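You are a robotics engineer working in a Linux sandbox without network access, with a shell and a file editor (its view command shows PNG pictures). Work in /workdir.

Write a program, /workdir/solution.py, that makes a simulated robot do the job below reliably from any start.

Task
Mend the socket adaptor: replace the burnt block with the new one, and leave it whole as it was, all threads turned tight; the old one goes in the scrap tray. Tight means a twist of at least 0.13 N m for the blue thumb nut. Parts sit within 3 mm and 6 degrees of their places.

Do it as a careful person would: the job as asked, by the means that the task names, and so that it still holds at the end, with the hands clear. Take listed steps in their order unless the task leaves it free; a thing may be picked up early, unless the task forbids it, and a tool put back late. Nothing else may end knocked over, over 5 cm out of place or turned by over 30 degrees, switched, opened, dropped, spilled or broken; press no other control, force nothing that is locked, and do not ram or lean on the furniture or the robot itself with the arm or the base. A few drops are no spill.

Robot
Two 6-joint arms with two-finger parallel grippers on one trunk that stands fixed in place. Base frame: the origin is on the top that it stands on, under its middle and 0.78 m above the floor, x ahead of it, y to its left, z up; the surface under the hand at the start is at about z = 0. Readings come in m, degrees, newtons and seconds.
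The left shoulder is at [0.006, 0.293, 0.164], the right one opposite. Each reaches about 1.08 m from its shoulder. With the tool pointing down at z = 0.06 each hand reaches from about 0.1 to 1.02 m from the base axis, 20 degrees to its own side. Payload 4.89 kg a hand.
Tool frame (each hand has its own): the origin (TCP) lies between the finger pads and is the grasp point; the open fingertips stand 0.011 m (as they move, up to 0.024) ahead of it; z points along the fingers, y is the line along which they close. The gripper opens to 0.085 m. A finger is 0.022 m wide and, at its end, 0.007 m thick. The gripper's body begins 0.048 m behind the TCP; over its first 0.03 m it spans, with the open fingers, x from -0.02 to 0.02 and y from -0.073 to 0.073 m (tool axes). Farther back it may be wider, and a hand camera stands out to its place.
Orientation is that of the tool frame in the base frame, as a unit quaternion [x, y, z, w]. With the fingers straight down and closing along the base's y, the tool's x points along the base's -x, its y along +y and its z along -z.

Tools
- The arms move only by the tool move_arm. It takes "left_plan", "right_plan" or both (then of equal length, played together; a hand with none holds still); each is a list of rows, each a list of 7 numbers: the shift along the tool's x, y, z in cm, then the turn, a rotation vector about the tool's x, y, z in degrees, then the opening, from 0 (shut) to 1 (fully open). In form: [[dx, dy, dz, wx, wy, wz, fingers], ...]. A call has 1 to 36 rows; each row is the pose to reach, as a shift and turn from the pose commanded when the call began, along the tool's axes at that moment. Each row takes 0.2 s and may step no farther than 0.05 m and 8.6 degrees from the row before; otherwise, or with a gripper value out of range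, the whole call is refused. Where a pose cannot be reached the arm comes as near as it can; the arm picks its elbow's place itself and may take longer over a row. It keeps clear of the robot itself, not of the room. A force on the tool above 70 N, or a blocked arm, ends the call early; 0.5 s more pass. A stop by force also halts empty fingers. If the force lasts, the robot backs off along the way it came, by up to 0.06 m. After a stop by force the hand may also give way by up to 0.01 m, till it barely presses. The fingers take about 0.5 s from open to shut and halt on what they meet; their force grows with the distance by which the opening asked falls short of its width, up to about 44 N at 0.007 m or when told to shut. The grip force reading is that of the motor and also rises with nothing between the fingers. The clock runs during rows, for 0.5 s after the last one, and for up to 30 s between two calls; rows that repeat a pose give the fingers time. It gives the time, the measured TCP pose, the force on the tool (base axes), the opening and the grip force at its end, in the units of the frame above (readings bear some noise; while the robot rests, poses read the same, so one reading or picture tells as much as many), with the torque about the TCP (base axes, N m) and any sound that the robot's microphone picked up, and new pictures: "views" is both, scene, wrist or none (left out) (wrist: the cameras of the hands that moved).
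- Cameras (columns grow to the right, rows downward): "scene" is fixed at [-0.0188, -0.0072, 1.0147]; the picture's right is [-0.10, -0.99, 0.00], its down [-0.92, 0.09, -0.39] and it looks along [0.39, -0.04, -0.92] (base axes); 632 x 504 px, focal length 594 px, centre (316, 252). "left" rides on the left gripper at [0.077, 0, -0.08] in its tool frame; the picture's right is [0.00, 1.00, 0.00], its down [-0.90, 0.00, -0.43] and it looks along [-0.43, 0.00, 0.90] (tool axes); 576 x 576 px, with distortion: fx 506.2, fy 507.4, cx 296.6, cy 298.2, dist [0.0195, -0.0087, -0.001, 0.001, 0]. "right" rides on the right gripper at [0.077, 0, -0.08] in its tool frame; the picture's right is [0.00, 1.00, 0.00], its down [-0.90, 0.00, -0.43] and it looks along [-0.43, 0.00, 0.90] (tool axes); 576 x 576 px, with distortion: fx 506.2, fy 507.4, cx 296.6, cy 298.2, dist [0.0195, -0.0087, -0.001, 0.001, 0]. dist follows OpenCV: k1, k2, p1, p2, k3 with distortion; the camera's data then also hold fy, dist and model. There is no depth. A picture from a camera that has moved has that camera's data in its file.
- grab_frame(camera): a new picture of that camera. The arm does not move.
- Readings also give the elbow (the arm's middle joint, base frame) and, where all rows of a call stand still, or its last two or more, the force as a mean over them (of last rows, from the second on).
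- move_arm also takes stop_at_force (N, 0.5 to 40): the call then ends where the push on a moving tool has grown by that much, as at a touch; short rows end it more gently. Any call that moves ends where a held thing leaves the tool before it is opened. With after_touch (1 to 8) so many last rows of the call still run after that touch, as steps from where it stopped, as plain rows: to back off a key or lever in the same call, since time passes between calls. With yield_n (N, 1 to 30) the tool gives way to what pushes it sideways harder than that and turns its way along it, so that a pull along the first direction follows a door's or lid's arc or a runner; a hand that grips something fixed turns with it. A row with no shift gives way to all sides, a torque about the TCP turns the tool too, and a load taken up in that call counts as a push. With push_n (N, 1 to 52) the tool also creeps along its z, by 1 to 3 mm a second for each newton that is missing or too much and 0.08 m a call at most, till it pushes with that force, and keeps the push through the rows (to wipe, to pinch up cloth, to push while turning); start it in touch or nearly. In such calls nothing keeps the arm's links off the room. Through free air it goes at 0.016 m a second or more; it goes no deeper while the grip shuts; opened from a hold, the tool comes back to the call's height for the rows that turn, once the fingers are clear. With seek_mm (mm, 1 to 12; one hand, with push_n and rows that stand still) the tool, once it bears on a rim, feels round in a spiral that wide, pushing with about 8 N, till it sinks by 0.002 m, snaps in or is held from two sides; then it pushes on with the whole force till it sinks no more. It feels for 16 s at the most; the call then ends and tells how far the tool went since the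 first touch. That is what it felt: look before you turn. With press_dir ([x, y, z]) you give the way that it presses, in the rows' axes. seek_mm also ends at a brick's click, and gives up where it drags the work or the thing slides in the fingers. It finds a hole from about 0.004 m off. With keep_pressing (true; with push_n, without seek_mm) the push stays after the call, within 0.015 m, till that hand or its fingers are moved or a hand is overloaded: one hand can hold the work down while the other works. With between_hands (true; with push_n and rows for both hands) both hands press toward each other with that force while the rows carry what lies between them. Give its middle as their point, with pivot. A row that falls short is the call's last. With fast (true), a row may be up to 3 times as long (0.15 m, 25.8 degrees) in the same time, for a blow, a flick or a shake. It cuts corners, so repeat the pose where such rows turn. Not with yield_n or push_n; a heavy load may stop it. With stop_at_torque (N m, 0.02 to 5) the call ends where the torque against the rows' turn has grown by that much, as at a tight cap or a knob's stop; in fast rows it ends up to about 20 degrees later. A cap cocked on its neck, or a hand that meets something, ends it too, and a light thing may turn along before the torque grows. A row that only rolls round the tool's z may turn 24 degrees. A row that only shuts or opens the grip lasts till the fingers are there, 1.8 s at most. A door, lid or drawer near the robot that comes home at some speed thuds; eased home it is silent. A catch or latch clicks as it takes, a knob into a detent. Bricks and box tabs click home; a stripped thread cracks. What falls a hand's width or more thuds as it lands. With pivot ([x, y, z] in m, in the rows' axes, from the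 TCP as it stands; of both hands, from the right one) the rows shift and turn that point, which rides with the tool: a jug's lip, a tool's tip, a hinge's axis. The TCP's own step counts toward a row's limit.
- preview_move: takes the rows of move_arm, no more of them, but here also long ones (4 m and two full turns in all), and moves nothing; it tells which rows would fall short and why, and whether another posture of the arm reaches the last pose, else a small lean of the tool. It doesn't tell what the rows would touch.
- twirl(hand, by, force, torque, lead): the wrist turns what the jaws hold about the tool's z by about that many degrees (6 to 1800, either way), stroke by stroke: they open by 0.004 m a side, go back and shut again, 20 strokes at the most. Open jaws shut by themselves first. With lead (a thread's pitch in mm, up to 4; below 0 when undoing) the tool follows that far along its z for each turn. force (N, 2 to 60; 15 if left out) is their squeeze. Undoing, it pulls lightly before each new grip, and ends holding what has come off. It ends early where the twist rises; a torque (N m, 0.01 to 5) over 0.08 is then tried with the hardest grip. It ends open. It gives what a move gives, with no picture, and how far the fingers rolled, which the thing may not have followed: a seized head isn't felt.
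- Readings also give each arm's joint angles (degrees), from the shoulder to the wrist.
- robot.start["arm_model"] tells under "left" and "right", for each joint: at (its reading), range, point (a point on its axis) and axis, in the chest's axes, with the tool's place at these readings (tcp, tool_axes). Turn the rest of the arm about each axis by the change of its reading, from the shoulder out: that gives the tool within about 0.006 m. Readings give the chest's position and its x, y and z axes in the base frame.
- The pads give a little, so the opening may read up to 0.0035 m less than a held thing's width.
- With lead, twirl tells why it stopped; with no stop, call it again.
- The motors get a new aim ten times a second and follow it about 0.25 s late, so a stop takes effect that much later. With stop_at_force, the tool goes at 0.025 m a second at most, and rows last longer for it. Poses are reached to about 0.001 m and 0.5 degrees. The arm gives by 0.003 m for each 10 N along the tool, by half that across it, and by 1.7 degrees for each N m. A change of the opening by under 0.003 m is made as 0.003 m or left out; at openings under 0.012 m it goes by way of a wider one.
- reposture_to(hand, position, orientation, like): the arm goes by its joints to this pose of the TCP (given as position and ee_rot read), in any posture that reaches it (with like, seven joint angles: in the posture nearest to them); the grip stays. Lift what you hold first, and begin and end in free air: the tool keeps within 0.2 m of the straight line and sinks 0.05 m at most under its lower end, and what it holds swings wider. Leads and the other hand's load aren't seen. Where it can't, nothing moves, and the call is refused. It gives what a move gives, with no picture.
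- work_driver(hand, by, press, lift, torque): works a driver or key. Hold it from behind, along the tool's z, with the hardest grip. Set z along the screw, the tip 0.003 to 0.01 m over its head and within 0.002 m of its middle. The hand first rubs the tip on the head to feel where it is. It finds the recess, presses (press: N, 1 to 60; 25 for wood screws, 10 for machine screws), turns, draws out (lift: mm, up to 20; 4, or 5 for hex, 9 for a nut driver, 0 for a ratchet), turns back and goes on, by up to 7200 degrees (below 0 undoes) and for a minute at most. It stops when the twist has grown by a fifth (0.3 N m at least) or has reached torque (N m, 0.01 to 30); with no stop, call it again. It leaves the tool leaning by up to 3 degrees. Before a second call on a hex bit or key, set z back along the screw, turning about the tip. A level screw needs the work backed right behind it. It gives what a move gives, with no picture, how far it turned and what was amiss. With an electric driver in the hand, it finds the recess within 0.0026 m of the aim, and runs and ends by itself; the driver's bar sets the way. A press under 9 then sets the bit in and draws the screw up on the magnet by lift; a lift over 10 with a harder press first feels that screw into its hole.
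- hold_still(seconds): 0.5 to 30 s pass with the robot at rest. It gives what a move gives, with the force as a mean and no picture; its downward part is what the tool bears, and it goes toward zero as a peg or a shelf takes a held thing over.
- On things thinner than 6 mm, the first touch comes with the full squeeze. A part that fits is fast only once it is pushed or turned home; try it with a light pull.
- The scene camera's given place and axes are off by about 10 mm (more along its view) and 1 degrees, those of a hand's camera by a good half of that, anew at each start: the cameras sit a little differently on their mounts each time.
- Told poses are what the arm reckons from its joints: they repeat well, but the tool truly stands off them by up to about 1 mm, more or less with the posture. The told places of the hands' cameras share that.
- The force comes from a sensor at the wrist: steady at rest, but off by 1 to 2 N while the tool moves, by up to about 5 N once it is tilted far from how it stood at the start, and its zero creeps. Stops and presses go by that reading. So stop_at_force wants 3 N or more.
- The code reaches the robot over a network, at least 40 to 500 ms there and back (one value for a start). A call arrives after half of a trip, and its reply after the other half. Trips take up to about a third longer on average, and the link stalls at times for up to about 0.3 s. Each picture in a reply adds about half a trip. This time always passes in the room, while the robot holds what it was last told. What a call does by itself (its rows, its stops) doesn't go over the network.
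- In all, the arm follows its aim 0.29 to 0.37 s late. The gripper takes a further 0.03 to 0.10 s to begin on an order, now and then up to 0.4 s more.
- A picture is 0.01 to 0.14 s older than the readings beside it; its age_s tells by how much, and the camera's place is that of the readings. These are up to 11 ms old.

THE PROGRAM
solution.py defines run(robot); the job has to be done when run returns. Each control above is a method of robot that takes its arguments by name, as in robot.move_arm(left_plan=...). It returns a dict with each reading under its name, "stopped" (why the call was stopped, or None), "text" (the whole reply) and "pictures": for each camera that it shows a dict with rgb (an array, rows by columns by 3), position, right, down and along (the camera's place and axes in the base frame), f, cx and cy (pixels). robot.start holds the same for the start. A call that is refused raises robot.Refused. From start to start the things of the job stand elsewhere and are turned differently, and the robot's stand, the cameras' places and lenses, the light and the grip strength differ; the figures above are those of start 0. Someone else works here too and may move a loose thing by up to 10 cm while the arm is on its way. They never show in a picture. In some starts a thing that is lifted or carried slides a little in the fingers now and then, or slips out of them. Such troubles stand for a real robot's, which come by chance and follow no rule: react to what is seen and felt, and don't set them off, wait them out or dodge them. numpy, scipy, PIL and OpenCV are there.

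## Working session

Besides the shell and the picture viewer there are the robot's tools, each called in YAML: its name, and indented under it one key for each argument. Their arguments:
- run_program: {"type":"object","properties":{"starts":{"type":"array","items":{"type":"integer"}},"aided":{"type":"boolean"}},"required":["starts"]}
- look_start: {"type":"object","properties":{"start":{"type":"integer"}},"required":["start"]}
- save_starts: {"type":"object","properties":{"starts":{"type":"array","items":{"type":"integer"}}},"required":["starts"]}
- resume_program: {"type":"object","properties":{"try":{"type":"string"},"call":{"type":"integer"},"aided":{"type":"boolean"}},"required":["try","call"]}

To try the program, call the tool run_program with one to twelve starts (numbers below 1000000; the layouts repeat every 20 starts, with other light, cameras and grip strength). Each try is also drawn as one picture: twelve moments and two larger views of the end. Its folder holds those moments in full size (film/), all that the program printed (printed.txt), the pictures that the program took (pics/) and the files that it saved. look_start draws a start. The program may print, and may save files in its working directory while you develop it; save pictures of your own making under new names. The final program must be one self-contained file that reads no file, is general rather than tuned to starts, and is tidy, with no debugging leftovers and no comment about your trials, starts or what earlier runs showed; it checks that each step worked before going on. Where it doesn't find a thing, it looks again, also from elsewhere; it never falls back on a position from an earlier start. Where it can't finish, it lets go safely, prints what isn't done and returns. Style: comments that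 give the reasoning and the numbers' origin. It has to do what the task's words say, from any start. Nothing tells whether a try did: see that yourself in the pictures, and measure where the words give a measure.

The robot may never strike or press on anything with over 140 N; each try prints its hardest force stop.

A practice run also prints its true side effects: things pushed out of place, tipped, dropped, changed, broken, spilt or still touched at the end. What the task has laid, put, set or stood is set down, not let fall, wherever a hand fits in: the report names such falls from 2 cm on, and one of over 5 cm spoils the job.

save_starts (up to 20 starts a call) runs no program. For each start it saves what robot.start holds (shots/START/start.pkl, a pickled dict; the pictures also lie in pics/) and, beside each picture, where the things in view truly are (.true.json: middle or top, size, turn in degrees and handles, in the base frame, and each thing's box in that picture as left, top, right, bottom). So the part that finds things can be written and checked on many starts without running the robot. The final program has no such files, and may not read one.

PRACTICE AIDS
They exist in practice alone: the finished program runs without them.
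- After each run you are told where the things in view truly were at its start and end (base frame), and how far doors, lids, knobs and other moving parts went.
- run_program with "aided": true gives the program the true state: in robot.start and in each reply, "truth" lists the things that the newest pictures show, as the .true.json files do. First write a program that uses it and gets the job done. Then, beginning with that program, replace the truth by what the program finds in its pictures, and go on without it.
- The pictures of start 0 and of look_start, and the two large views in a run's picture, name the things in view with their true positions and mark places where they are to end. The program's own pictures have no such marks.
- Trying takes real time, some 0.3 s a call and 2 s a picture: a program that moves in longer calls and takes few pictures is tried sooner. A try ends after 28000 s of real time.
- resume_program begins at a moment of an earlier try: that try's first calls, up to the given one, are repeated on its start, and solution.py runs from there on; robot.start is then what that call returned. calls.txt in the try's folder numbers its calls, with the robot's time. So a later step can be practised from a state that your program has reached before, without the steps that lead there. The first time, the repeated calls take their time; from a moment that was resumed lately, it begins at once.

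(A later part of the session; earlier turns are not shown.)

```bash
cd /workdir; grep -n '>>\|!!' runs/013*/log.txt | grep -v 'plan_grip' | cut -c1-170 | sed 's/   >> //' | head -150
```

```text
3:spot_adaptor  -> [340.5, 49.5, 111.4] y-89.8 t0.5  
7:spot_adaptor  -> [342.0, 36.2, 93.6] y-89.8 t0.8  
10:find adaptor -> [[332.1, 34.6, 93.1] y90.1 t0.6 s0.98 v1.00]  
13:find adaptor -> [[341.3, 37.3, 92.8] y90.2 t0.8 s0.96 v1.00]  
17:find adaptor -> [[339.0, 46.7, 92.9] y90.2 t0.5 s0.98 v1.00]  
20:find adaptor -> [[329.6, 43.6, 92.6] y90.1 t0.7 s0.96 v1.00]  
21:calibrate  -> [[0.0025, -0.0038, -0.0026, 0.0076, 0.0037, 0.0121], [335.6, 40.6, 92.8] y89.6 t0.0]  
26:calibrate  -> [[0.0024, -0.0022, -0.0059, 0.0077, 0.0039, 0.0123], [335.6, 40.6, 96.5] y89.6 t0.0]  
27:find board -> [[344.8, -20.2, 9.5] y89.6 t0.0 s0.89 v0.90, [345.7, 117.4, 9.5] y89.6 t0.0 s0.64 v0.68]  
28:find new block -> [[312.6, -143.6, 33.5] y90.0 t3.2 s0.75 v1.00]  
29:find scrap tray -> [[417.9, -145.2, 37.2] y-90.2 t0.8 s0.97 v0.89, [418.2, -107.4, 37.4] y-92.1 t1.6 s0.42 v0.94]  
34:find thumb nut -> [[335.6, -15.6, 108.5] y89.6 t0.0 s0.78 v1.00]  
40:shut_on thumb nut -> True grasp [0.3, 0.0, 13.9] y-0.0 t0.0 
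45:shut_on thumb nut -> True grasp [0.4, 0.0, 13.6] y-0.0 t0.0 
50:shut_on thumb nut -> True grasp [0.2, 0.0, 13.8] y-0.0 t0.0 
55:shut_on thumb nut -> True grasp [0.7, 0.0, 13.5] y-0.0 t0.0 
60:shut_on thumb nut -> True grasp [0.4, 0.0, 13.2] y-0.0 t0.0 
65:shut_on thumb nut -> True grasp [0.3, 0.0, 13.6] y-0.0 t0.0 
70:shut_on thumb nut -> True grasp [0.3, 0.0, 13.6] y-0.0 t0.0 
76:undo thumb nut -> None  
77:free_place thumb nut -> [214.2, -109.3, 21.5] y179.6 t0.0  
86:find thumb nut -> [[334.7, 96.5, 108.5] y89.6 t0.0 s0.78 v1.00]  
92:shut_on thumb nut -> True grasp [-0.6, 0.0, 13.7] y-0.0 t0.0 
97:shut_on thumb nut -> True grasp [-0.8, 0.0, 13.6] y-0.0 t0.0 
102:shut_on thumb nut -> True grasp [-0.8, 0.0, 13.6] y-0.0 t0.0 
107:shut_on thumb nut -> True grasp [-0.7, 0.0, 13.4] y-0.0 t0.0 
112:shut_on thumb nut -> True grasp [-0.6, 0.0, 13.6] y-0.0 t0.0 
117:shut_on thumb nut -> True grasp [-0.6, 0.0, 13.9] y-0.0 t0.0 
122:shut_on thumb nut -> True grasp [-0.4, 0.0, 13.4] y-0.0 t0.0 
128:undo thumb nut -> None  
129:free_place thumb nut -> [215.2, 40.7, 21.5] y-0.4 t0.0  
138:find cover -> [[335.4, 41.0, 96.6] y90.2 t0.1 s0.96 v1.00]  
143:find cover -> [[335.6, 40.6, 96.6] y90.2 t0.3 s0.91 v0.74]  
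145:shut_on cover -> True grasp [0.4, 0.1, -1.1] y-179.8 t0.2 
147:pick cover -> None  
148:free_place cover -> [465.1, 29.0, 42.5] y89.6 t0.0  
157:find guard plate -> [[335.3, 40.8, 83.8] y90.6 t0.4 s0.99 v1.00]  
162:find guard plate -> [[335.5, 40.6, 83.7] y90.6 t0.3 s0.99 v1.00]  
164:shut_on guard plate -> True grasp [0.0, 0.0, 16.6] y-180.0 t0.2 
166:pick guard plate -> None  
167:free_place guard plate -> [255.9, 150.4, 17.5] y179.6 t0.0  
176:find burnt block -> [[335.6, 40.6, 76.0] y90.5 t1.2 s0.98 v1.00, [335.5, 48.6, 76.1] y90.5 t1.4 s0.66 v1.00]  
182:find burnt block -> [[335.6, 41.2, 74.5] y90.5 t0.8 s0.95 v1.00]  
184:shut_on burnt block -> True grasp [-0.0, -0.1, 9.7] y0.3 t0.2 
186:pick burnt block -> None  
190:find scrap tray -> [[420.6, -142.8, 32.1] y-90.4 t0.3 s0.82 v1.00]  
198:find scrap tray -> [[421.3, -142.8, 29.7] y-90.5 t0.9 s0.92 v1.00]  
199:find burnt block -> [[420.7, -141.4, 32.2] y89.5 t1.2 s0.96 v1.00, [420.8, -133.3, 32.8] y89.3 t2.5 s0.63 v1.00]  
200:scrap burnt block -> True  
204:find base -> [[335.8, 41.0, 63.5] y90.1 t0.0 s0.68 v1.00]  
208:find new block -> [[315.6, -144.7, 30.8] y89.6 t1.9 s1.00 v1.00]  
214:find new block -> [[315.7, -145.2, 30.9] y89.6 t1.3 s0.93 v1.00]  
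216:shut_on new block -> True grasp [-0.0, 0.2, 9.4] y179.9 t0.3 
218:pick new block -> None  
221:find new block -> [[335.8, 40.5, 147.6] y89.9 t0.5 s0.85 v1.00]  
222:check_grasp  -> True grasp [-0.7, 0.2, 9.6] y-179.9 t0.3 
228:find new block -> [[335.5, 40.6, 147.8] y90.3 t0.3 s0.84 v1.00]  
229:check_grasp  -> True grasp [-0.9, -0.2, 10.0] y-179.8 t0.7 
235:find new block -> [[336.2, 41.4, 148.1] y90.3 t0.4 s0.84 v1.00]  
236:check_grasp  -> True grasp [-0.9, -0.1, 9.6] y-179.8 t0.7 
243:find base -> [[335.4, 41.3, 63.5] y89.6 t0.0 s0.70 v1.00]  
244:find new block -> [[334.9, 42.0, 75.0] y89.7 t0.8 s1.00 v1.00]  
245:is_seated new block -> True  
246:put_on new block -> True  
250:find guard plate -> [[256.2, 150.7, 17.8] y179.7 t0.3 s1.00 v1.00]  
256:find guard plate -> [[256.3, 150.7, 17.6] y179.6 t0.2 s1.00 v1.00]  
258:shut_on guard plate -> True grasp [0.1, -0.2, 16.8] y-180.0 t0.2 
260:pick guard plate -> None  
263:find guard plate -> [[335.4, 41.5, 133.9] y-90.4 t0.6 s0.88 v1.00]  
264:check_grasp  -> True grasp [0.2, 0.3, 16.8] y-179.7 t0.4 
271:find base -> [[335.8, 41.4, 63.5] y89.7 t0.0 s0.67 v1.00]  
272:find guard plate -> [[336.4, 41.9, 83.6] y-90.3 t0.1 s1.00 v1.00]  
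273:is_seated guard plate -> True  
274:put_on guard plate -> True  
278:find cover -> [[465.4, 29.3, 42.8] y89.6 t0.2 s1.00 v1.00]  
284:find cover -> [[465.3, 29.3, 42.5] y89.6 t0.3 s0.94 v0.71]  
286:shut_on cover -> True grasp [-0.2, -0.2, -1.4] y180.0 t0.3 
288:pick cover -> None  
291:find cover -> [[335.7, 40.5, 158.0] y89.6 t0.2 s0.88 v0.74]  
292:check_grasp  -> True grasp [-0.6, 0.3, -1.2] y-180.0 t0.3 
299:find cover -> [[336.1, 42.4, 96.5] y89.6 t0.1 s0.98 v1.00]  
300:is_seated cover -> True  
301:put_on cover -> True  
305:find thumb nut -> []  
306:find thumb nut -> []  
307:find thumb nut -> []  
311:find thumb nut -> [[214.4, -109.8, 21.5] y-0.0 t0.0 s0.82 v1.00, [215.8, 39.9, 21.5] y-0.0 t0.0 s0.73 v1.00]  
312:search thumb nut -> [214.4, -109.8, 21.5] y-0.0 t0.0  
316:find thumb nut -> [[214.9, -109.5, 21.5] y-0.0 t0.0 s0.63 v1.00]  
322:find thumb nut -> [[214.6, -109.2, 21.5] y-0.0 t0.0 s0.89 v1.00]  
324:shut_on thumb nut -> True grasp [0.4, 0.0, 14.0] y-0.0 t0.0 
326:pick thumb nut -> None  
329:find thumb nut -> [[336.3, -13.8, 137.8] y152.9 t1.5 s0.93 v1.00]  
330:check_grasp  -> True grasp [0.6, 0.2, 14.0] y0.0 t0.0 
335:start_nut thumb nut -> True  
337:find thumb nut -> [[335.2, -14.9, 113.5] y-0.0 t0.0 s0.83 v1.00]  
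398:tighten thumb nut -> True  
400:run_down thumb nut -> None  
405:find thumb nut -> [[214.6, 40.8, 21.5] y-0.5 t0.0 s0.65 v1.00]  
411:find thumb nut -> [[214.7, 41.0, 21.5] y-0.5 t0.0 s0.84 v1.00]  
413:shut_on thumb nut -> True grasp [-0.0, 0.0, 14.1] y-0.0 t0.0 
415:pick thumb nut -> None  
418:find thumb nut -> [[336.4, 99.1, 137.0] y165.9 t1.1 s0.89 v1.00]  
419:check_grasp  -> True grasp [-0.3, 0.1, 14.1] y-0.0 t0.0 
426:find thumb nut -> [[336.8, 98.8, 136.9] y168.4 t0.7 s0.89 v1.00]  
427:check_grasp  -> True grasp [0.0, 0.1, 14.1] y-0.0 t0.0 
434:find thumb nut -> [[336.3, 98.0, 136.8] y168.7 t0.7 s0.91 v1.00]  
435:check_grasp  -> True grasp [-0.1, 0.2, 14.1] y-0.0 t0.0 
440:start_nut thumb nut -> True  
442:find thumb nut -> [[335.0, 97.9, 113.5] y-0.0 t0.0 s0.85 v1.00]  
497:tighten thumb nut -> True  
499:run_down thumb nut -> None  
```

View /workdir/runs/013_start22/film.png

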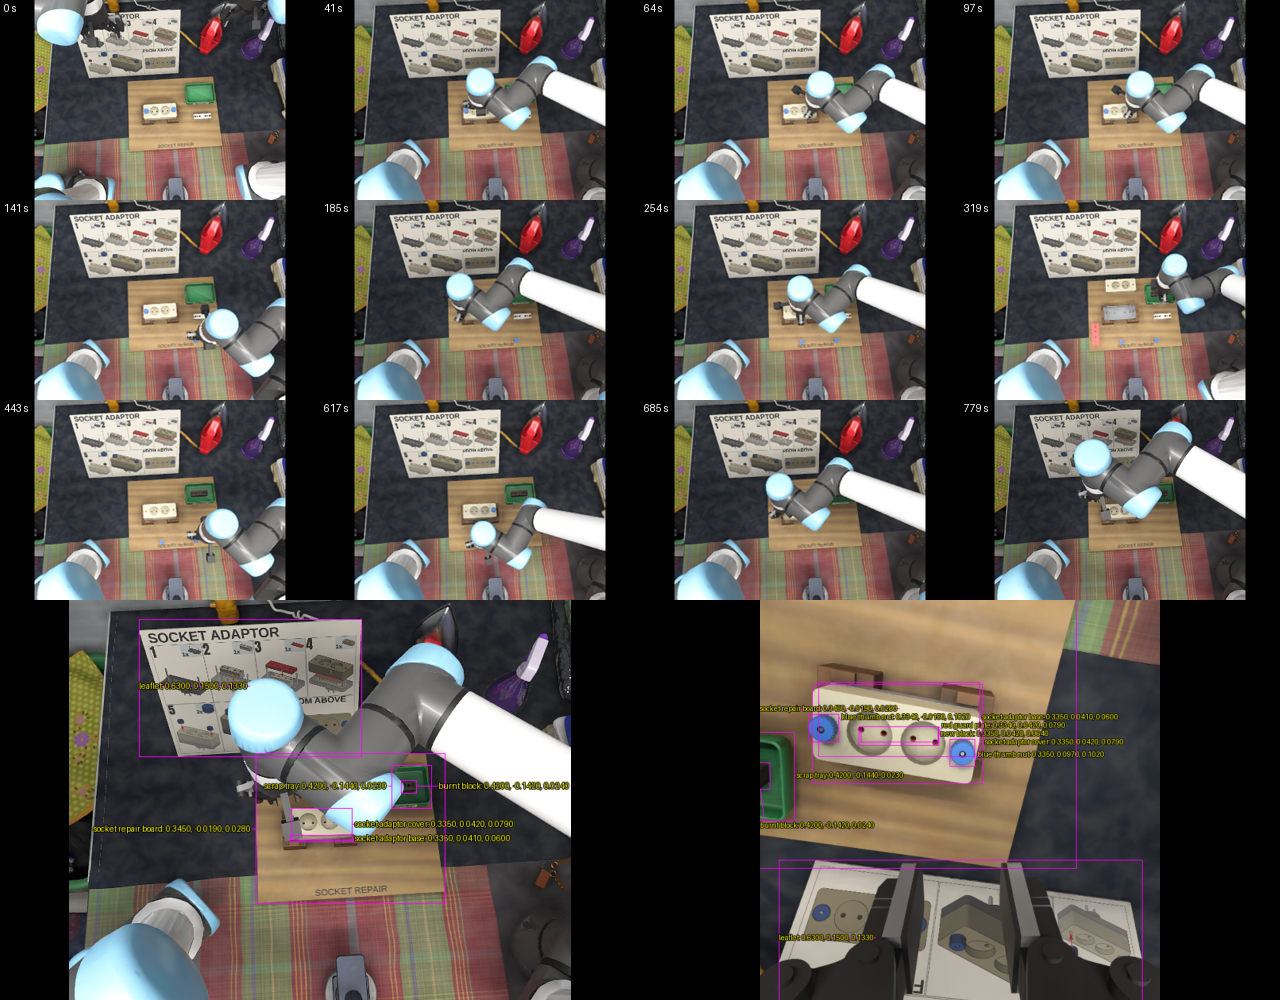

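```bash
cd /workdir; ls; ls runs; wc -l src/*; cat build.sh; cat src/a_head.py src/b_parts.py
```

```text
__pycache__
build.sh
dev
pics
runs
shots
solution.py
src
start0
002_start1
003_start1
004_start1
005_start1
006_start1
007_start1
008_start1
009_start1
010_start1
011_start1
012_start1
013_start22
   73 src/a_head.py
  119 src/b_parts.py
  183 src/c_vision.py
   55 src/d_hand.py
  109 src/e_arm.py
  583 src/f_job.py
   62 src/z_debug.py
 1184 total
#!/bin/bash
cd /workdir
cat src/[a-y]_*.py > solution.py
[ "$1" = final ] || cat src/z_debug.py >> solution.py
python3 -m py_compile solution.py && wc -l solution.py
"""Mend the socket adaptor with the right arm.

The leaflet gives the order of the parts: base, block, red guard plate, cover, two thumb nuts.
"""
from collections import namedtuple

import cv2
import numpy as np
from scipy.optimize import least_squares
from scipy.spatial.transform import Rotation

MM = 0.001
UP = np.array([0.0, 0.0, 1.0])


class Trouble(Exception):
    """A step could not be done, even after trying again."""


# ---------------------------------------------------------------------------------------------
# Poses
# ---------------------------------------------------------------------------------------------

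def turn(degrees, axis=UP):
    """Rotation matrix for a turn about an axis."""
    return Rotation.from_rotvec(np.radians(degrees) * np.asarray(axis, float)).as_matrix()


def wrap(degrees, period=360.0):
    """The angle brought into -period/2 .. period/2."""
    return (degrees + period / 2) % period - period / 2


class Pose:
    """A frame: its axes (the columns of R) and its origin t."""

    def __init__(self, R, t):
        self.R, self.t = np.asarray(R, float), np.asarray(t, float)

    def __matmul__(self, other):
        return Pose(self.R @ other.R, self.at(other.t))

    def at(self, points):
        return np.asarray(points, float) @ self.R.T + self.t

    def inverse(self):
        return Pose(self.R.T, -self.t @ self.R)

    def shifted(self, by):
        return Pose(self.R, self.t + by)

    def nudged(self, step):
        """Shifted by step[:3] and turned by the rotation vector step[3:], in its own axes."""
        return self @ Pose(Rotation.from_rotvec(step[3:]).as_matrix(), step[:3])

    @property
    def yaw(self):
        return np.degrees(np.arctan2(-self.R[0, 1], self.R[1, 1]))

    @property
    def tilt(self):
        return np.degrees(np.arccos(min(1.0, abs(self.R[2, 2]))))


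def flat(x, y, z, yaw=0.0):
    """The pose of something that lies level."""
    return Pose(turn(yaw), [x, y, z])


def down(point, yaw):
    """The tool pointing down; at yaw 0 the fingers close along y and the camera is at -x."""
    return Pose(turn(yaw) @ np.diag([-1.0, 1.0, -1.0]), point)


# ---------------------------------------------------------------------------------------------
# The parts. Each is known by the edges of its top face; its frame lies in the middle of that
# face, with x along its length. All sizes are the parts' own, in mm.
# ---------------------------------------------------------------------------------------------

def arc(x, y, radius, z=0.0, start=0.0, sweep=2 * np.pi, step=1.0):
    """Rows of (point, tangent) along an arc, one every step mm."""
    count = max(2, int(round(radius * sweep / step)))
    a = start + sweep * (np.arange(count) + 0.5) / count
    return np.column_stack([x + radius * np.cos(a), y + radius * np.sin(a), z + 0 * a,
                            -np.sin(a), np.cos(a), 0 * a])


def line(a, b, step=2.0):
    """Rows of (point, tangent) along a straight edge."""
    a, b = np.array(a, float), np.array(b, float)
    length = np.linalg.norm(b - a)
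    count = max(1, int(round(length / step)))
    share = (np.arange(count)[:, None] + 0.5) / count
    return np.hstack([a + share * (b - a), np.tile((b - a) / length, (count, 1))])


def outline(length, width, corner, z=0.0):
    """Rows of (point, tangent) round a rectangle with rounded corners."""
    a, b = length / 2 - corner, width / 2 - corner
    rows = []
    for s in (1, -1):
        rows += [line((-a, s * width / 2, z), (a, s * width / 2, z)),
                 line((s * length / 2, -b, z), (s * length / 2, b, z))]
    for k, (sx, sy) in enumerate(((1, 1), (-1, 1), (-1, -1), (1, -1))):
        rows.append(arc(sx * a, sy * b, corner, z, k * np.pi / 2, np.pi / 2, step=2.0))
    return np.vstack(rows)


def holes(places, radius, z=0.0, step=1.0):
    """Round edges on the part's middle line, in pairs about its centre."""
    return np.vstack([arc(s * x, 0, radius, z, step=step) for x in places for s in (1, -1)])


def ramp(value, low, high):
    return np.clip((value - low) / (high - low), 0.0, 1.0)


def excess(rgb, channel):
    """How far one colour stands out over the others; the 60 keeps dark grain from counting."""
    others = np.delete(rgb, channel, axis=-1)
    rival = others[..., 0] if channel == 2 else others.max(-1)
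    return (rgb[..., channel] - rival) / (rgb.sum(-1) + 60.0)


# How much a pixel looks like each part, 0 to 1. The ramps run from the most that the wooden board
# or the dark table gives to the least that the part gives under glare.
def is_blue(rgb):
    return ramp(excess(rgb, 2), 0.08, 0.16)


def is_red(rgb):
    return ramp(excess(rgb, 0), 0.12, 0.22)


def is_green(rgb):
    return ramp(excess(rgb, 1), 0.01, 0.06)


def is_pale(rgb):
    return ramp(rgb.min(-1) / (rgb.max(-1) + 1.0), 0.55, 0.70) * ramp(rgb.max(-1), 60.0, 100.0)


def is_charred(rgb):
    return ramp(-rgb.max(-1), -130.0, -95.0) * (1.0 - is_green(rgb)) * (1.0 - is_blue(rgb))


def is_wood(rgb):
    total = rgb.sum(-1) + 60.0
    return ramp((rgb[..., 0] - rgb[..., 2]) / total, 0.08, 0.14) * ramp((rgb[..., 1] - rgb[..., 2]) / total, 0.03, 0.06)


class Shape:
    """What a part looks like from above, and how far down its sides the fingertips go."""

    def __init__(self, name, size, colour, edges, depth=0.0, least=0.6):
        rows = np.vstack(edges)
        self.name, self.colour, self.depth, self.least = name, colour, depth * MM, least
        self.length, self.width, self.height = np.array(size) * MM
        self.round = size[0] == size[1]
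        self.points, self.tangents = rows[:, :3] * MM, rows[:, 3:]

    def face(self, x, y):
        """Which of these points of the top plane belong to the face."""
        if self.round:
            return np.hypot(x, y) < self.width / 2
        return (abs(x) < self.length / 2) & (abs(y) < self.width / 2)


PINS = (12.5, 31.5)     # where the plugs' pins go through cover, plate and block
COVER_EDGES = [outline(135, 58, 6), holes([22], 18.5, step=2.0), holes(PINS, 2.5, z=-10)]
BLOCK_EDGES = [outline(74, 22, 2), holes([22], 3.2)]
CONTACTS = [holes(PINS, 2.5, step=1.3), holes(PINS, 4.5, step=2.5)]

SHUT = Shape('adaptor', (135, 58, 33), is_pale, COVER_EDGES)
COVER = Shape('cover', (135, 58, 33), is_pale, COVER_EDGES + [holes([56], 3.2)], depth=20)
PLATE = Shape('guard plate', (98, 32, 8), is_red, [outline(98, 32, 3), holes(PINS + (43,), 2.7)], depth=6.8)
NEW = Shape('new block', (74, 22, 22), is_pale, BLOCK_EDGES + CONTACTS, depth=14)
BURNT = Shape('burnt block', (74, 22, 22), is_charred, BLOCK_EDGES, depth=14)
NUT = Shape('thumb nut', (19, 19, 12), is_blue, [arc(0, 0, 8.8), arc(0, 0, 2.7, step=0.6)], depth=9.8)
BASE = Shape('base', (135, 58, 13), None, [outline(135, 58, 6), outline(130, 53, 0.1)])
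# The tray's rim is rounded and the board's edges are long and partly hidden, so fewer points match.
TRAY = Shape('scrap tray', (130, 90, 28), is_green, [outline(130, 90, 10)], least=0.35)
BOARD = Shape('board', (400, 320, 9), is_wood, [outline(400, 320, 0.1)], least=0.35)

# Heights above the rim of the base.
TOP = {NEW: 12 * MM, BURNT: 12 * MM, PLATE: 20 * MM, COVER: 33 * MM, NUT: 45 * MM}    # each part seated
STUD_TOP, CRADLE_TOP, BOARD_TOP = 44 * MM, -7 * MM, -54 * MM
STUD = 56 * MM                      # from the middle of the base to either threaded stud
CRADLE = (158 * MM, 82 * MM)        # length and width of the stand that the base lies in
TRAY_FLOOR = 4 * MM                 # above what the tray stands on
PITCH, THREAD = 0.8 * MM, 5 * MM    # a nut runs 5 mm on its thread; above that the stud is plain
```

```bash
cd /workdir; cat src/c_vision.py src/d_hand.py
```

```text
# ---------------------------------------------------------------------------------------------
# Seeing
# ---------------------------------------------------------------------------------------------

Found = namedtuple('Found', 'pose score seen pairs')


class View:
    """One picture, with its camera's place corrected by the mount's measured offset."""

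    def __init__(self, picture, mount=np.zeros(6), hidden=()):
        u, _, v = np.linalg.svd(np.column_stack([picture['right'], picture['down'], picture['along']]))
        self.told = Pose(u @ v, picture['position'])
        self.camera = self.told.nudged(mount)
        self.focal = np.array([picture['f'], picture.get('fy') or picture['f']])
        self.centre = np.array([picture['cx'], picture['cy']])
        self.dist = np.zeros(5) if picture.get('dist') is None else np.array(picture['dist'], float)
        self.rgb = cv2.GaussianBlur(picture['rgb'].astype(np.float32), (0, 0), 0.8)   # against grain
        self.clear = np.zeros(self.rgb.shape[:2], np.uint8)
        self.clear[3:-3, 3:-3] = 1
        for corners in hidden:
            hull = cv2.convexHull(np.round(self.project(corners)).astype(np.int32))
            cv2.fillConvexPoly(self.clear, hull, 0)

    def project(self, points, camera=None):
        """Pixels of points in the base frame (OpenCV's lens model)."""
        q = (camera or self.camera).inverse().at(points)
        depth = np.maximum(q[..., 2], MM)
        x, y = q[..., 0] / depth, q[..., 1] / depth
        k1, k2, p1, p2, k3 = self.dist
        r2 = np.minimum(x * x + y * y, 1.5)     # the polynomial folds back far outside the picture
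        k = 1 + r2 * (k1 + r2 * (k2 + r2 * k3))
        return np.stack([x * k + 2 * p1 * x * y + p2 * (r2 + 2 * x * x),
                         y * k + p1 * (r2 + 2 * y * y) + 2 * p2 * x * y], -1) * self.focal + self.centre

    def sample(self, pixels):
        """Colours at a 2-d array of pixels, and whether each of them is in clear view."""
        u, v = np.clip(pixels, -9, 9999).astype(np.float32).transpose(2, 0, 1)
        return (cv2.remap(self.rgb, u, v, cv2.INTER_LINEAR, borderMode=cv2.BORDER_REPLICATE),
                cv2.remap(self.clear, u, v, cv2.INTER_NEAREST) > 0)

    def edges(self, points, tangents, reach):
        """For points of a model's edges: the picture's edge within reach pixels across each.

        Gives the pixel, the edge's normal, the offset along it, a weight and the visibility.
        """
        pixel = self.project(points)
        along = self.project(points + 0.1 * MM * tangents) - pixel
        along /= np.linalg.norm(along, axis=1, keepdims=True) + 1e-9
        normal = along[:, ::-1] * [1, -1]
        steps = np.arange(-reach - 1.5, reach + 1.6, 0.5)
        across = pixel[:, None] + steps[:, None] * normal[:, None]
        before, _ = self.sample(across - along[:, None])
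        middle, clear = self.sample(across)
        after, _ = self.sample(across + along[:, None])
        profile = (before + middle + after) / 3
        slope = np.linalg.norm(profile[:, 2:] - profile[:, :-2], axis=2)
        skew = np.linalg.norm(after - before, axis=2)[:, 1:-1] / 2
        steps = steps[1:-1]
        # Only a ridge of the slope that runs the model's way counts; the nearer one is preferred.
        inner = slope[:, 1:-1]
        ridge = (inner >= slope[:, :-2]) & (inner > slope[:, 2:]) & (skew[:, 1:-1] < 0.7 * inner)
        merit = ridge * np.sqrt(inner) * np.exp(-0.5 * (steps[1:-1] / reach) ** 2)
        rows, best = np.arange(len(pixel)), merit.argmax(1)
        a, b, c = (slope[rows, best + k] for k in range(3))
        offset = steps[best + 1] + 0.25 * np.clip((a - c) / np.minimum(a - 2 * b + c, -1e-6), -1, 1)
        visible = clear[:, clear.shape[1] // 2]
        # Grain alone gives slopes of up to about 3 grey levels a pixel.
        return pixel, normal, offset, visible * ridge[rows, best] * ramp(b, 2.5, 7.0), visible


def fit(views, shape, pose, spread, reaches=(4, 3, 2, 2)):
    """Move a shape until its edges lie on those of the pictures.

    spread: how far (m, rad; in the shape's axes) the pose may be off; 0 holds that freedom fixed.
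    The score is the share of its visible edge points that end within a pixel of an edge.
    """
    spread, total = np.asarray(spread, float), np.zeros(6)
    for reach in reaches:
        now, jacobian, offsets, weights, pairs, visible = pose.nudged(total), [], [], [], [], []
        for view in views:
            pixel, normal, offset, weight, seen = view.edges(now.at(shape.points), shape.tangents @ now.R.T, reach)
            moved = [view.project(now.nudged(1e-4 * axis).at(shape.points)) - pixel for axis in np.eye(6)]
            jacobian.append(np.einsum('kni,ni->nk', np.array(moved), normal) / 1e-4 * spread)
            offsets.append(offset), weights.append(weight), visible.append(seen)
            pairs.append((pixel + offset[:, None] * normal, normal))
        jacobian, offsets, weights = np.vstack(jacobian), np.hstack(offsets), np.hstack(weights)
        used, step = total / np.where(spread > 0, spread, 1), np.zeros(6)
        for scale in (reach, reach / 2, reach / 3, reach / 3):      # false edges are let go by degrees
            w = weights / (1 + ((offsets - jacobian @ step) / scale) ** 2) ** 2
            step = np.linalg.solve((jacobian.T * w) @ jacobian + np.eye(6), (jacobian.T * w) @ offsets - used)
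        total = total + step * spread
    good = weights * (abs(offsets - jacobian @ step) < 1.0)
    visible = np.hstack(visible)
    pairs = [pair + (share,) for pair, share in zip(pairs, np.split(good, len(views)))]
    return Found(pose.nudged(total), good.sum() / max(1, visible.sum()), visible.mean(), pairs)


def candidates(view, shape, plane, radius, sweep=90.0, cell=MM, count=4):
    """Likely poses of a shape's top face in a plane, within radius and sweep degrees of its frame.

    The picture is laid flat on that plane, so the face appears at its true size, and is compared
    with the shape by the direction of its edges and by its colour.
    """
    half = int(np.hypot(shape.length, shape.width) / 2 / cell) + 5
    reach = int(radius / cell) + 1
    x, y = np.meshgrid(*2 * [np.arange(-half - reach, half + reach + 1) * cell])
    rgb, clear = view.sample(view.project(plane.at(np.stack([x, y, 0 * x], -1))))
    gx, gy = (cv2.Sobel(rgb, cv2.CV_32F, *order) / 8 for order in ((1, 0), (0, 1)))
    xx, yy, xy = (gx * gx).sum(2), (gy * gy).sum(2), (gx * gy).sum(2)
    strength = xx + yy + 6.0 ** 2       # edges of under 6 grey levels a cell fade out
    picture = np.dstack([(yy - xx) / strength, -2 * xy / strength, shape.colour(rgb) if shape.colour else 0 * xx])
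    picture = (picture * clear[..., None]).astype(np.float32)

    # The turn between two templates moves the face's ends by 2.5 cells.
    turns = [0.0] if shape.round else np.linspace(-sweep, sweep, int(np.radians(2 * sweep) * half / 2.5) + 2)
    x, y = np.meshgrid(*2 * [np.arange(-half, half + 1) * cell])
    on_top = shape.points[:, 2] == 0
    best = np.full((2 * reach + 1,) * 2, -9.0, np.float32)
    best_turn = np.zeros_like(best)
    for angle in turns:
        R = turn(angle)
        column, row = np.round(shape.points[on_top] @ R.T / cell + half).astype(int).T[:2]
        tx, ty = (shape.tangents[on_top] @ R.T).T[:2]
        template = np.zeros(x.shape + (3,), np.float32)
        np.add.at(template, (row, column), np.column_stack([tx * tx - ty * ty, 2 * tx * ty, 0 * tx]) / len(tx))
        if shape.colour:
            inside = shape.face(R[0, 0] * x + R[1, 0] * y, R[0, 1] * x + R[1, 1] * y).astype(np.uint8)
            around = cv2.dilate(inside, np.ones((9, 9), np.uint8)) - inside
            template[..., 2] = 0.5 * inside / inside.sum() - 0.2 * around / around.sum()
        match = cv2.matchTemplate(picture, cv2.GaussianBlur(template, (0, 0), 0.6), cv2.TM_CCORR)
        best_turn[match > best] = angle
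        best = np.maximum(best, match)
    poses = []
    while len(poses) < count and best.max() > 0.2:
        row, column = np.unravel_index(best.argmax(), best.shape)
        poses.append(plane @ flat((column - reach) * cell, (row - reach) * cell, 0, best_turn[row, column]))
        cv2.circle(best, (int(column), int(row)), max(3, int(0.4 * shape.width / cell)), -9.0, -1)
    return poses


def coloured(view, shape, pose):
    """How much of the visible face has the shape's colour."""
    x, y = np.meshgrid(np.linspace(-0.45, 0.45, 21) * shape.length, np.linspace(-0.45, 0.45, 11) * shape.width)
    rgb, clear = view.sample(view.project(pose.at(np.stack([x, y, 0 * x], -1))))
    clear &= shape.face(x, y)
    return float(shape.colour(rgb)[clear].mean()) if clear.any() else 0.0


def find(view, shape, planes, radius, spread, sweep=90.0, by_colour=True):
    """Every match of a shape within radius of the planes' origins, the best first."""
    matches = []
    for plane in planes:
        # A cell is about two pixels, and fine enough for the shape's smallest features.
        cell = max(2 * np.linalg.norm(plane.t - view.camera.t) / view.focal[0], shape.length / 170)
        cell = min(cell, shape.width / 16)
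        for start in candidates(view, shape, plane, radius, sweep, cell):
            found = fit([view], shape, start, spread)
            if (found.score >= shape.least and found.seen >= 0.5
                    and not (by_colour and shape.colour and coloured(view, shape, found.pose) < 0.35)):
                matches.append(found)
    return sorted(matches, key=lambda found: -found.score)


def calibrate(views, matches, height):
    """The camera's offset on its mount and the cover's pose, from views of it from all sides.

    An error of the mount turns with the wrist while the cover stays put, which tells them apart.
    """
    def residuals(x):
        points = flat(x[6], x[7], height, x[8]).at(SHUT.points)
        rows = [x[:6] / [0.006, 0.006, 0.006, 0.01, 0.01, 0.01]]    # the mount's stated tolerance
        for view, match in zip(views, matches):
            pixels, normals, weights = match.pairs[0]
            rows.append(((view.project(points, view.told.nudged(x[:6])) - pixels) * normals).sum(1) * weights)
        return np.hstack(rows)

    first = matches[0].pose
    best = least_squares(residuals, [0, 0, 0, 0, 0, 0, first.t[0], first.t[1], first.yaw], loss='soft_l1',
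                         x_scale=[MM] * 3 + [0.005] * 3 + [MM, MM, 0.5])
    return best.x[:6], flat(best.x[6], best.x[7], height, best.x[8]), np.sqrt(np.mean(best.fun ** 2))


# ---------------------------------------------------------------------------------------------
# The gripper's outline, for the pictures and for keeping clear of things
# ---------------------------------------------------------------------------------------------

FULL = 85 * MM      # the widest opening


def tip(opening):
    """How far the fingertips stand ahead of the TCP; they swing forward as they close."""
    return np.interp(opening, np.array([19, 32, 58, 76, 85]) * MM, np.array([23.7, 23, 18.6, 13.5, 11]) * MM)


def fingers(opening):
    """Boxes (two opposite corners, tool frame) round pad, finger and knuckle on either side."""
    a, end = opening / 2 / MM, tip(opening) / MM
    return [np.array([[-x, s * (a + inner), end - low], [x, s * (a + outer), end - high]]) * MM
            for s in (1, -1)
            for x, inner, outer, low, high in ((11, 0, 7.5, 0, 38), (11, 6, 16, 10, 45), (20, 2, 33, 42, 70))]


def corners(box):
    return np.array([[box[i, 0], box[j, 1], box[k, 2]] for i in (0, 1) for j in (0, 1) for k in (0, 1)])


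def hand_points(opening):
    """Points on the undersides of fingers, body and camera, in the tool frame."""
    knuckles = 58 + 0.18 * opening / MM     # the body spans 73 mm a side with the fingers open
    body = [[[-20, -knuckles, -48], [20, knuckles, -75]], [[-40, -74, -75], [40, 74, -99]],
            [[40, -30, -55], [108, 30, -99]]]
    points = []
    for box in fingers(opening) + list(np.array(body) * MM):
        x, y = np.meshgrid(*(np.linspace(a, b, int(abs(b - a) / (8 * MM)) + 2) for a, b in box.T[:2]))
        points.append(np.column_stack([x.ravel(), y.ravel(), np.full(x.size, box[0, 2])]))
    return np.vstack(points)


Obstacle = namedtuple('Obstacle', 'top length width')      # a box that reaches down from its top's frame


def walls(top, length, width, thickness):
    """The four walls of an open box."""
    return ([Obstacle(top @ flat(0, s * (width - thickness) / 2, 0), length, thickness) for s in (1, -1)]
            + [Obstacle(top @ flat(s * (length - thickness) / 2, 0, 0), thickness, width) for s in (1, -1)])


def clearance(points, obstacles):
    """The least gap between sets of points (the last axis but one) and the obstacles."""
    gap = np.ones(points.shape[:-2])
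    for top, length, width in obstacles:
        q = top.inverse().at(points)
        beside = np.maximum(abs(q[..., 0]) - length / 2, abs(q[..., 1]) - width / 2)
        gap = np.minimum(gap, np.maximum(beside, q[..., 2]).min(-1))
    return gap
```

```bash
cd /workdir; cat src/e_arm.py src/z_debug.py
```

```text
# ---------------------------------------------------------------------------------------------
# Moving
# ---------------------------------------------------------------------------------------------

class Slipped(Exception):
    """What the fingers held has left them."""


class Arm:
    """One arm, moved to poses in the base frame."""

    WRIST = 169.0       # the last joint is used up to here; its range is 175 degrees either way
    GIVE = 0.3 * MM     # the arm yields this much along the tool for each newton

    def __init__(self, robot, side):
        self.robot, self.side = robot, side
        self.foot = np.array(robot.start['chest position']) + robot.start['arm_model'][side]['point'][0]
        self.read(robot.start)
        self.opening = self.width
        self.held_width = None
        # Rows count from the pose last commanded, which is not told. It is tracked in aim.
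        self.aim, self.readings = self.pose, 1

    def read(self, reply):
        side = self.side
        self.pose = Pose(Rotation.from_quat(reply[side + '_ee_rot']).as_matrix(), reply[side + '_position'])
        self.force, self.moment = np.array(reply[side + '_wrist_force']), np.array(reply[side + '_moment'])
        self.width, self.wrist = reply[side + '_grip_width'], reply[side + '_joint angles'][6]
        self.stopped = reply['stopped']

    def play(self, steps, free=False, **options):
        """Run rows of (pose, opening). free: the hand ends without touching anything fixed."""
        rows = []
        for pose, opening in steps:
            shift = self.aim.inverse() @ pose
            rows.append([*(shift.t * 100).tolist(), *Rotation.from_matrix(shift.R).as_rotvec(degrees=True).tolist(),
                         float(np.clip(opening / FULL, 0, 1))])
        self.read(self.robot.move_arm(**{self.side + '_plan': rows}, **options))
        self.aim, self.opening = steps[-1]
        if self.stopped or 'push_n' in options:
            self.aim, self.readings = self.pose, 1
        elif free:
            # The joints stick and slip by half a millimetre, so the readings are averaged.
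            self.readings = min(self.readings + 1, 5)
            error = self.aim.inverse() @ self.pose
            self.aim = self.aim.nudged(np.r_[error.t, Rotation.from_matrix(error.R).as_rotvec()] / self.readings)
        if self.held_width and self.opening == 0 and self.width < self.held_width - 4 * MM:
            self.held_width = None
            raise Slipped()

    def wrist_at(self, goal, roll):
        """The wrist's angle after rolling to goal; the shoulder's swing adds to it."""
        now, then = (np.degrees(np.arctan2(*(p - self.foot)[1::-1])) for p in (self.aim.t, goal.t))
        return self.wrist + wrap(then - now) - roll

    def roll_to(self, goal):
        """The way round to goal's yaw that keeps the wrist within its range."""
        roll = wrap(goal.yaw - self.aim.yaw)
        return min((roll, roll - np.copysign(360, roll)),
                   key=lambda way: max(abs(self.wrist_at(goal, way)), self.WRIST))

    def can_turn_to(self, goal):
        return abs(self.wrist_at(goal, self.roll_to(goal))) < self.WRIST - 4

    def move(self, goal, opening=None, roll=None, step=35 * MM, rate=23.0, rest=1, **options):
        """Go straight to goal, by at most step and rate degrees of roll a row. Tells whether it was stopped."""
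        opening = self.opening if opening is None else opening
        roll = self.roll_to(goal) if roll is None else roll
        start = self.aim
        lean = Rotation.from_matrix((turn(roll) @ start.R).T @ goal.R).as_rotvec()
        distance, leaning = np.linalg.norm(goal.t - start.t), np.degrees(np.linalg.norm(lean))
        if distance > 3 * MM or leaning > 1 or start.tilt > 1:
            rate = min(rate, 8.0)       # only a pure roll may exceed 8.6 degrees a row
        count = int(max(distance / step, (abs(roll) + leaning) / rate)) + 1
        steps = [(Pose(turn(roll * s) @ start.R @ Rotation.from_rotvec(lean * s).as_matrix(),
                       start.t + s * (goal.t - start.t)), opening) for s in np.arange(1, count + 1) / count]
        steps += steps[-1:] * rest
        for first in range(0, len(steps), 36):
            self.play(steps[first:first + 36], **options)
            if self.stopped:
                return True
        return False

    def go(self, goal, opening=None, **options):
        """A move through free air, which has to arrive."""
        if self.move(goal, opening, free=True, **options):
            raise Trouble('the arm was stopped on its way: %s' % self.stopped)
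        if np.linalg.norm(self.pose.t - goal.t) > 6 * MM:
            raise Trouble('the arm cannot reach %s' % np.round(goal.t, 3))

    def feel(self, goal, force=4.0):
        """Go to goal slowly and stop at a touch. Tells whether there was one."""
        return self.move(goal, step=5 * MM, rest=0, stop_at_force=force)

    def grip(self, opening):
        if opening > 0:
            self.held_width = None
        self.play([(self.aim, opening)])

    def roll(self, degrees, rise=0.0, **options):
        """Turn about the upright tool's axis, anticlockwise from above, and rise evenly."""
        goal = down(self.aim.t + rise * UP, self.aim.yaw + degrees)
        return self.move(goal, roll=degrees, rest=0, **options)

    def rest(self):
        """A reading at rest, where the force sensor is steady."""
        self.read(self.robot.hold_still(seconds=0.5))


# ---- development only ----
import pickle as _pk, traceback as _tb, time as _time
class _Spy:
    def __init__(s, robot):
        s._r=robot; s.start=robot.start; s.Refused=robot.Refused; s.n=0; s.truth=robot.start.get('truth'); s.last=robot.start; s.job=None; s.log=[]; s.f=open('log.txt','w')
    def say(s,*a):
        print(*a,file=s.f,flush=True)
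    def __getattr__(s,name):
        fn=getattr(s._r,name)
        def call(**kw):
            r=fn(**kw); s.n+=1
            if name=='grab_frame':
                s.truth=r.get('truth'); j=s.job; cam=kw['camera']; pic=dict(r['pictures'][cam]); pic['png']=cv2.imencode('.png',pic.pop('rgb'))[1]
                _pk.dump({'pic':pic,'p':j.arm.pose.t,'q':Rotation.from_matrix(j.arm.pose.R).as_quat(),'width':j.arm.width,'truth':s.truth,'mount':j.mount,'held':j.held and j.held.shape.name,'doing':j.doing,
                          'base':j.base and (j.base.R,j.base.t),'grasp':j.grasp and (j.grasp.R,j.grasp.t)},open('p%03d.pkl'%s.n,'wb'))
                s.say(s.n,'PIC',' '.join('%s%s y%d t%d;'%(t['name'].split()[-2][:3]+t['name'].split()[-1][:3],np.round(np.array(t['centre'])*1000).astype(int).tolist(),t['yaw'],t['tilt']) for t in (s.truth or []) if 'centre' in t and any(k in t['name'] for k in('block','adaptor','nut','plate','tray'))))
            else:
                s.last=r; h='left' if 'left_plan' in kw else 'right'
                R=Pose(Rotation.from_quat(r[h+'_ee_rot']).as_matrix(),r[h+'_position'])
                extra=[l for l in r['text'].split('\n') if not l.startswith(('left','right','chest','clock','stopped'))]
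                s.say(s.n,'%.0fs'%r['clock'],name[:4],len(kw.get(h+'_plan',[])),{k:v for k,v in kw.items() if 'plan' not in k} or '',np.round(R.t*1000,1).tolist(),'y%.1f t%.1f'%(R.yaw,R.tilt),'w%.1f'%(r[h+'_grip_width']*1000),'F',list(r[h+'_wrist_force']),'Mz',r[h+'_moment'][2],'j7',r[h+'_joint angles'][6],('STOP '+r['stopped'][:90]) if r['stopped'] else '',extra or '')
            return r
        return call
def _fmt(x):
    if isinstance(x,Pose): return '%s y%.1f t%.1f'%(np.round(x.t*1000,1).tolist(),x.yaw,x.tilt)
    if isinstance(x,Part): return x.shape.name
    if isinstance(x,Shape): return x.name
    if isinstance(x,Grip): return 'Grip '+_fmt(x.tool)+' op%.0f'%(x.opening*1000)
    if isinstance(x,Found): return '%s s%.2f v%.2f'%(_fmt(x.pose),x.score,x.seen)
    if isinstance(x,View): return 'view'
    if isinstance(x,(list,tuple)): return '['+', '.join(_fmt(y) for y in x[:2])+']'
    if isinstance(x,(bool,np.bool_,type(None),int,float,str)): return str(x)
    if isinstance(x,np.ndarray): return str(np.round(x,4).tolist())
    return ''
_run=run
_SPY=[None]
def _trace(owner,name,args=True):
    get=(lambda: owner[name]) if isinstance(owner,dict) else (lambda: getattr(owner,name))
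    fn=get()
    def w(*a,**k):
        t0=_time.process_time()
        try: r=fn(*a,**k)
        except Exception as e:
            _SPY[0].say('   !!',name,repr(e)); raise
        dt=_time.process_time()-t0
        _SPY[0].say('   >>',name,' '.join(_fmt(x) for x in a if isinstance(x,(Part,Shape))),'->',_fmt(r),('grasp '+_fmt(a[0].grasp)) if name in('check_grasp','shut_on') and a[0].grasp else '','(%.1fs)'%dt if dt>1.5 and name in('find','free_place','plan_grip') else '')
        return r
    if isinstance(owner,dict): owner[name]=w
    else: setattr(owner,name,w)
for _n in ('find','calibrate'): _trace(globals(),_n)
for _n in ('spot_adaptor','plan_grip','free_place','shut_on','check_grasp','put_on','is_seated','scrap','start_nut','tighten','search','pick','undo','run_down'):
    if hasattr(Job,_n): _trace(Job,_n)
_init=Job.__init__
def _init2(self,robot):
    robot.job=self; _init(self,robot)
Job.__init__=_init2
def run(robot):
    spy=_SPY[0]=_Spy(robot)
    try: _run(spy)
    except Exception: print(_tb.format_exc()[-1500:])
    print('calls',spy.n,'clock',spy.last['clock'])
```

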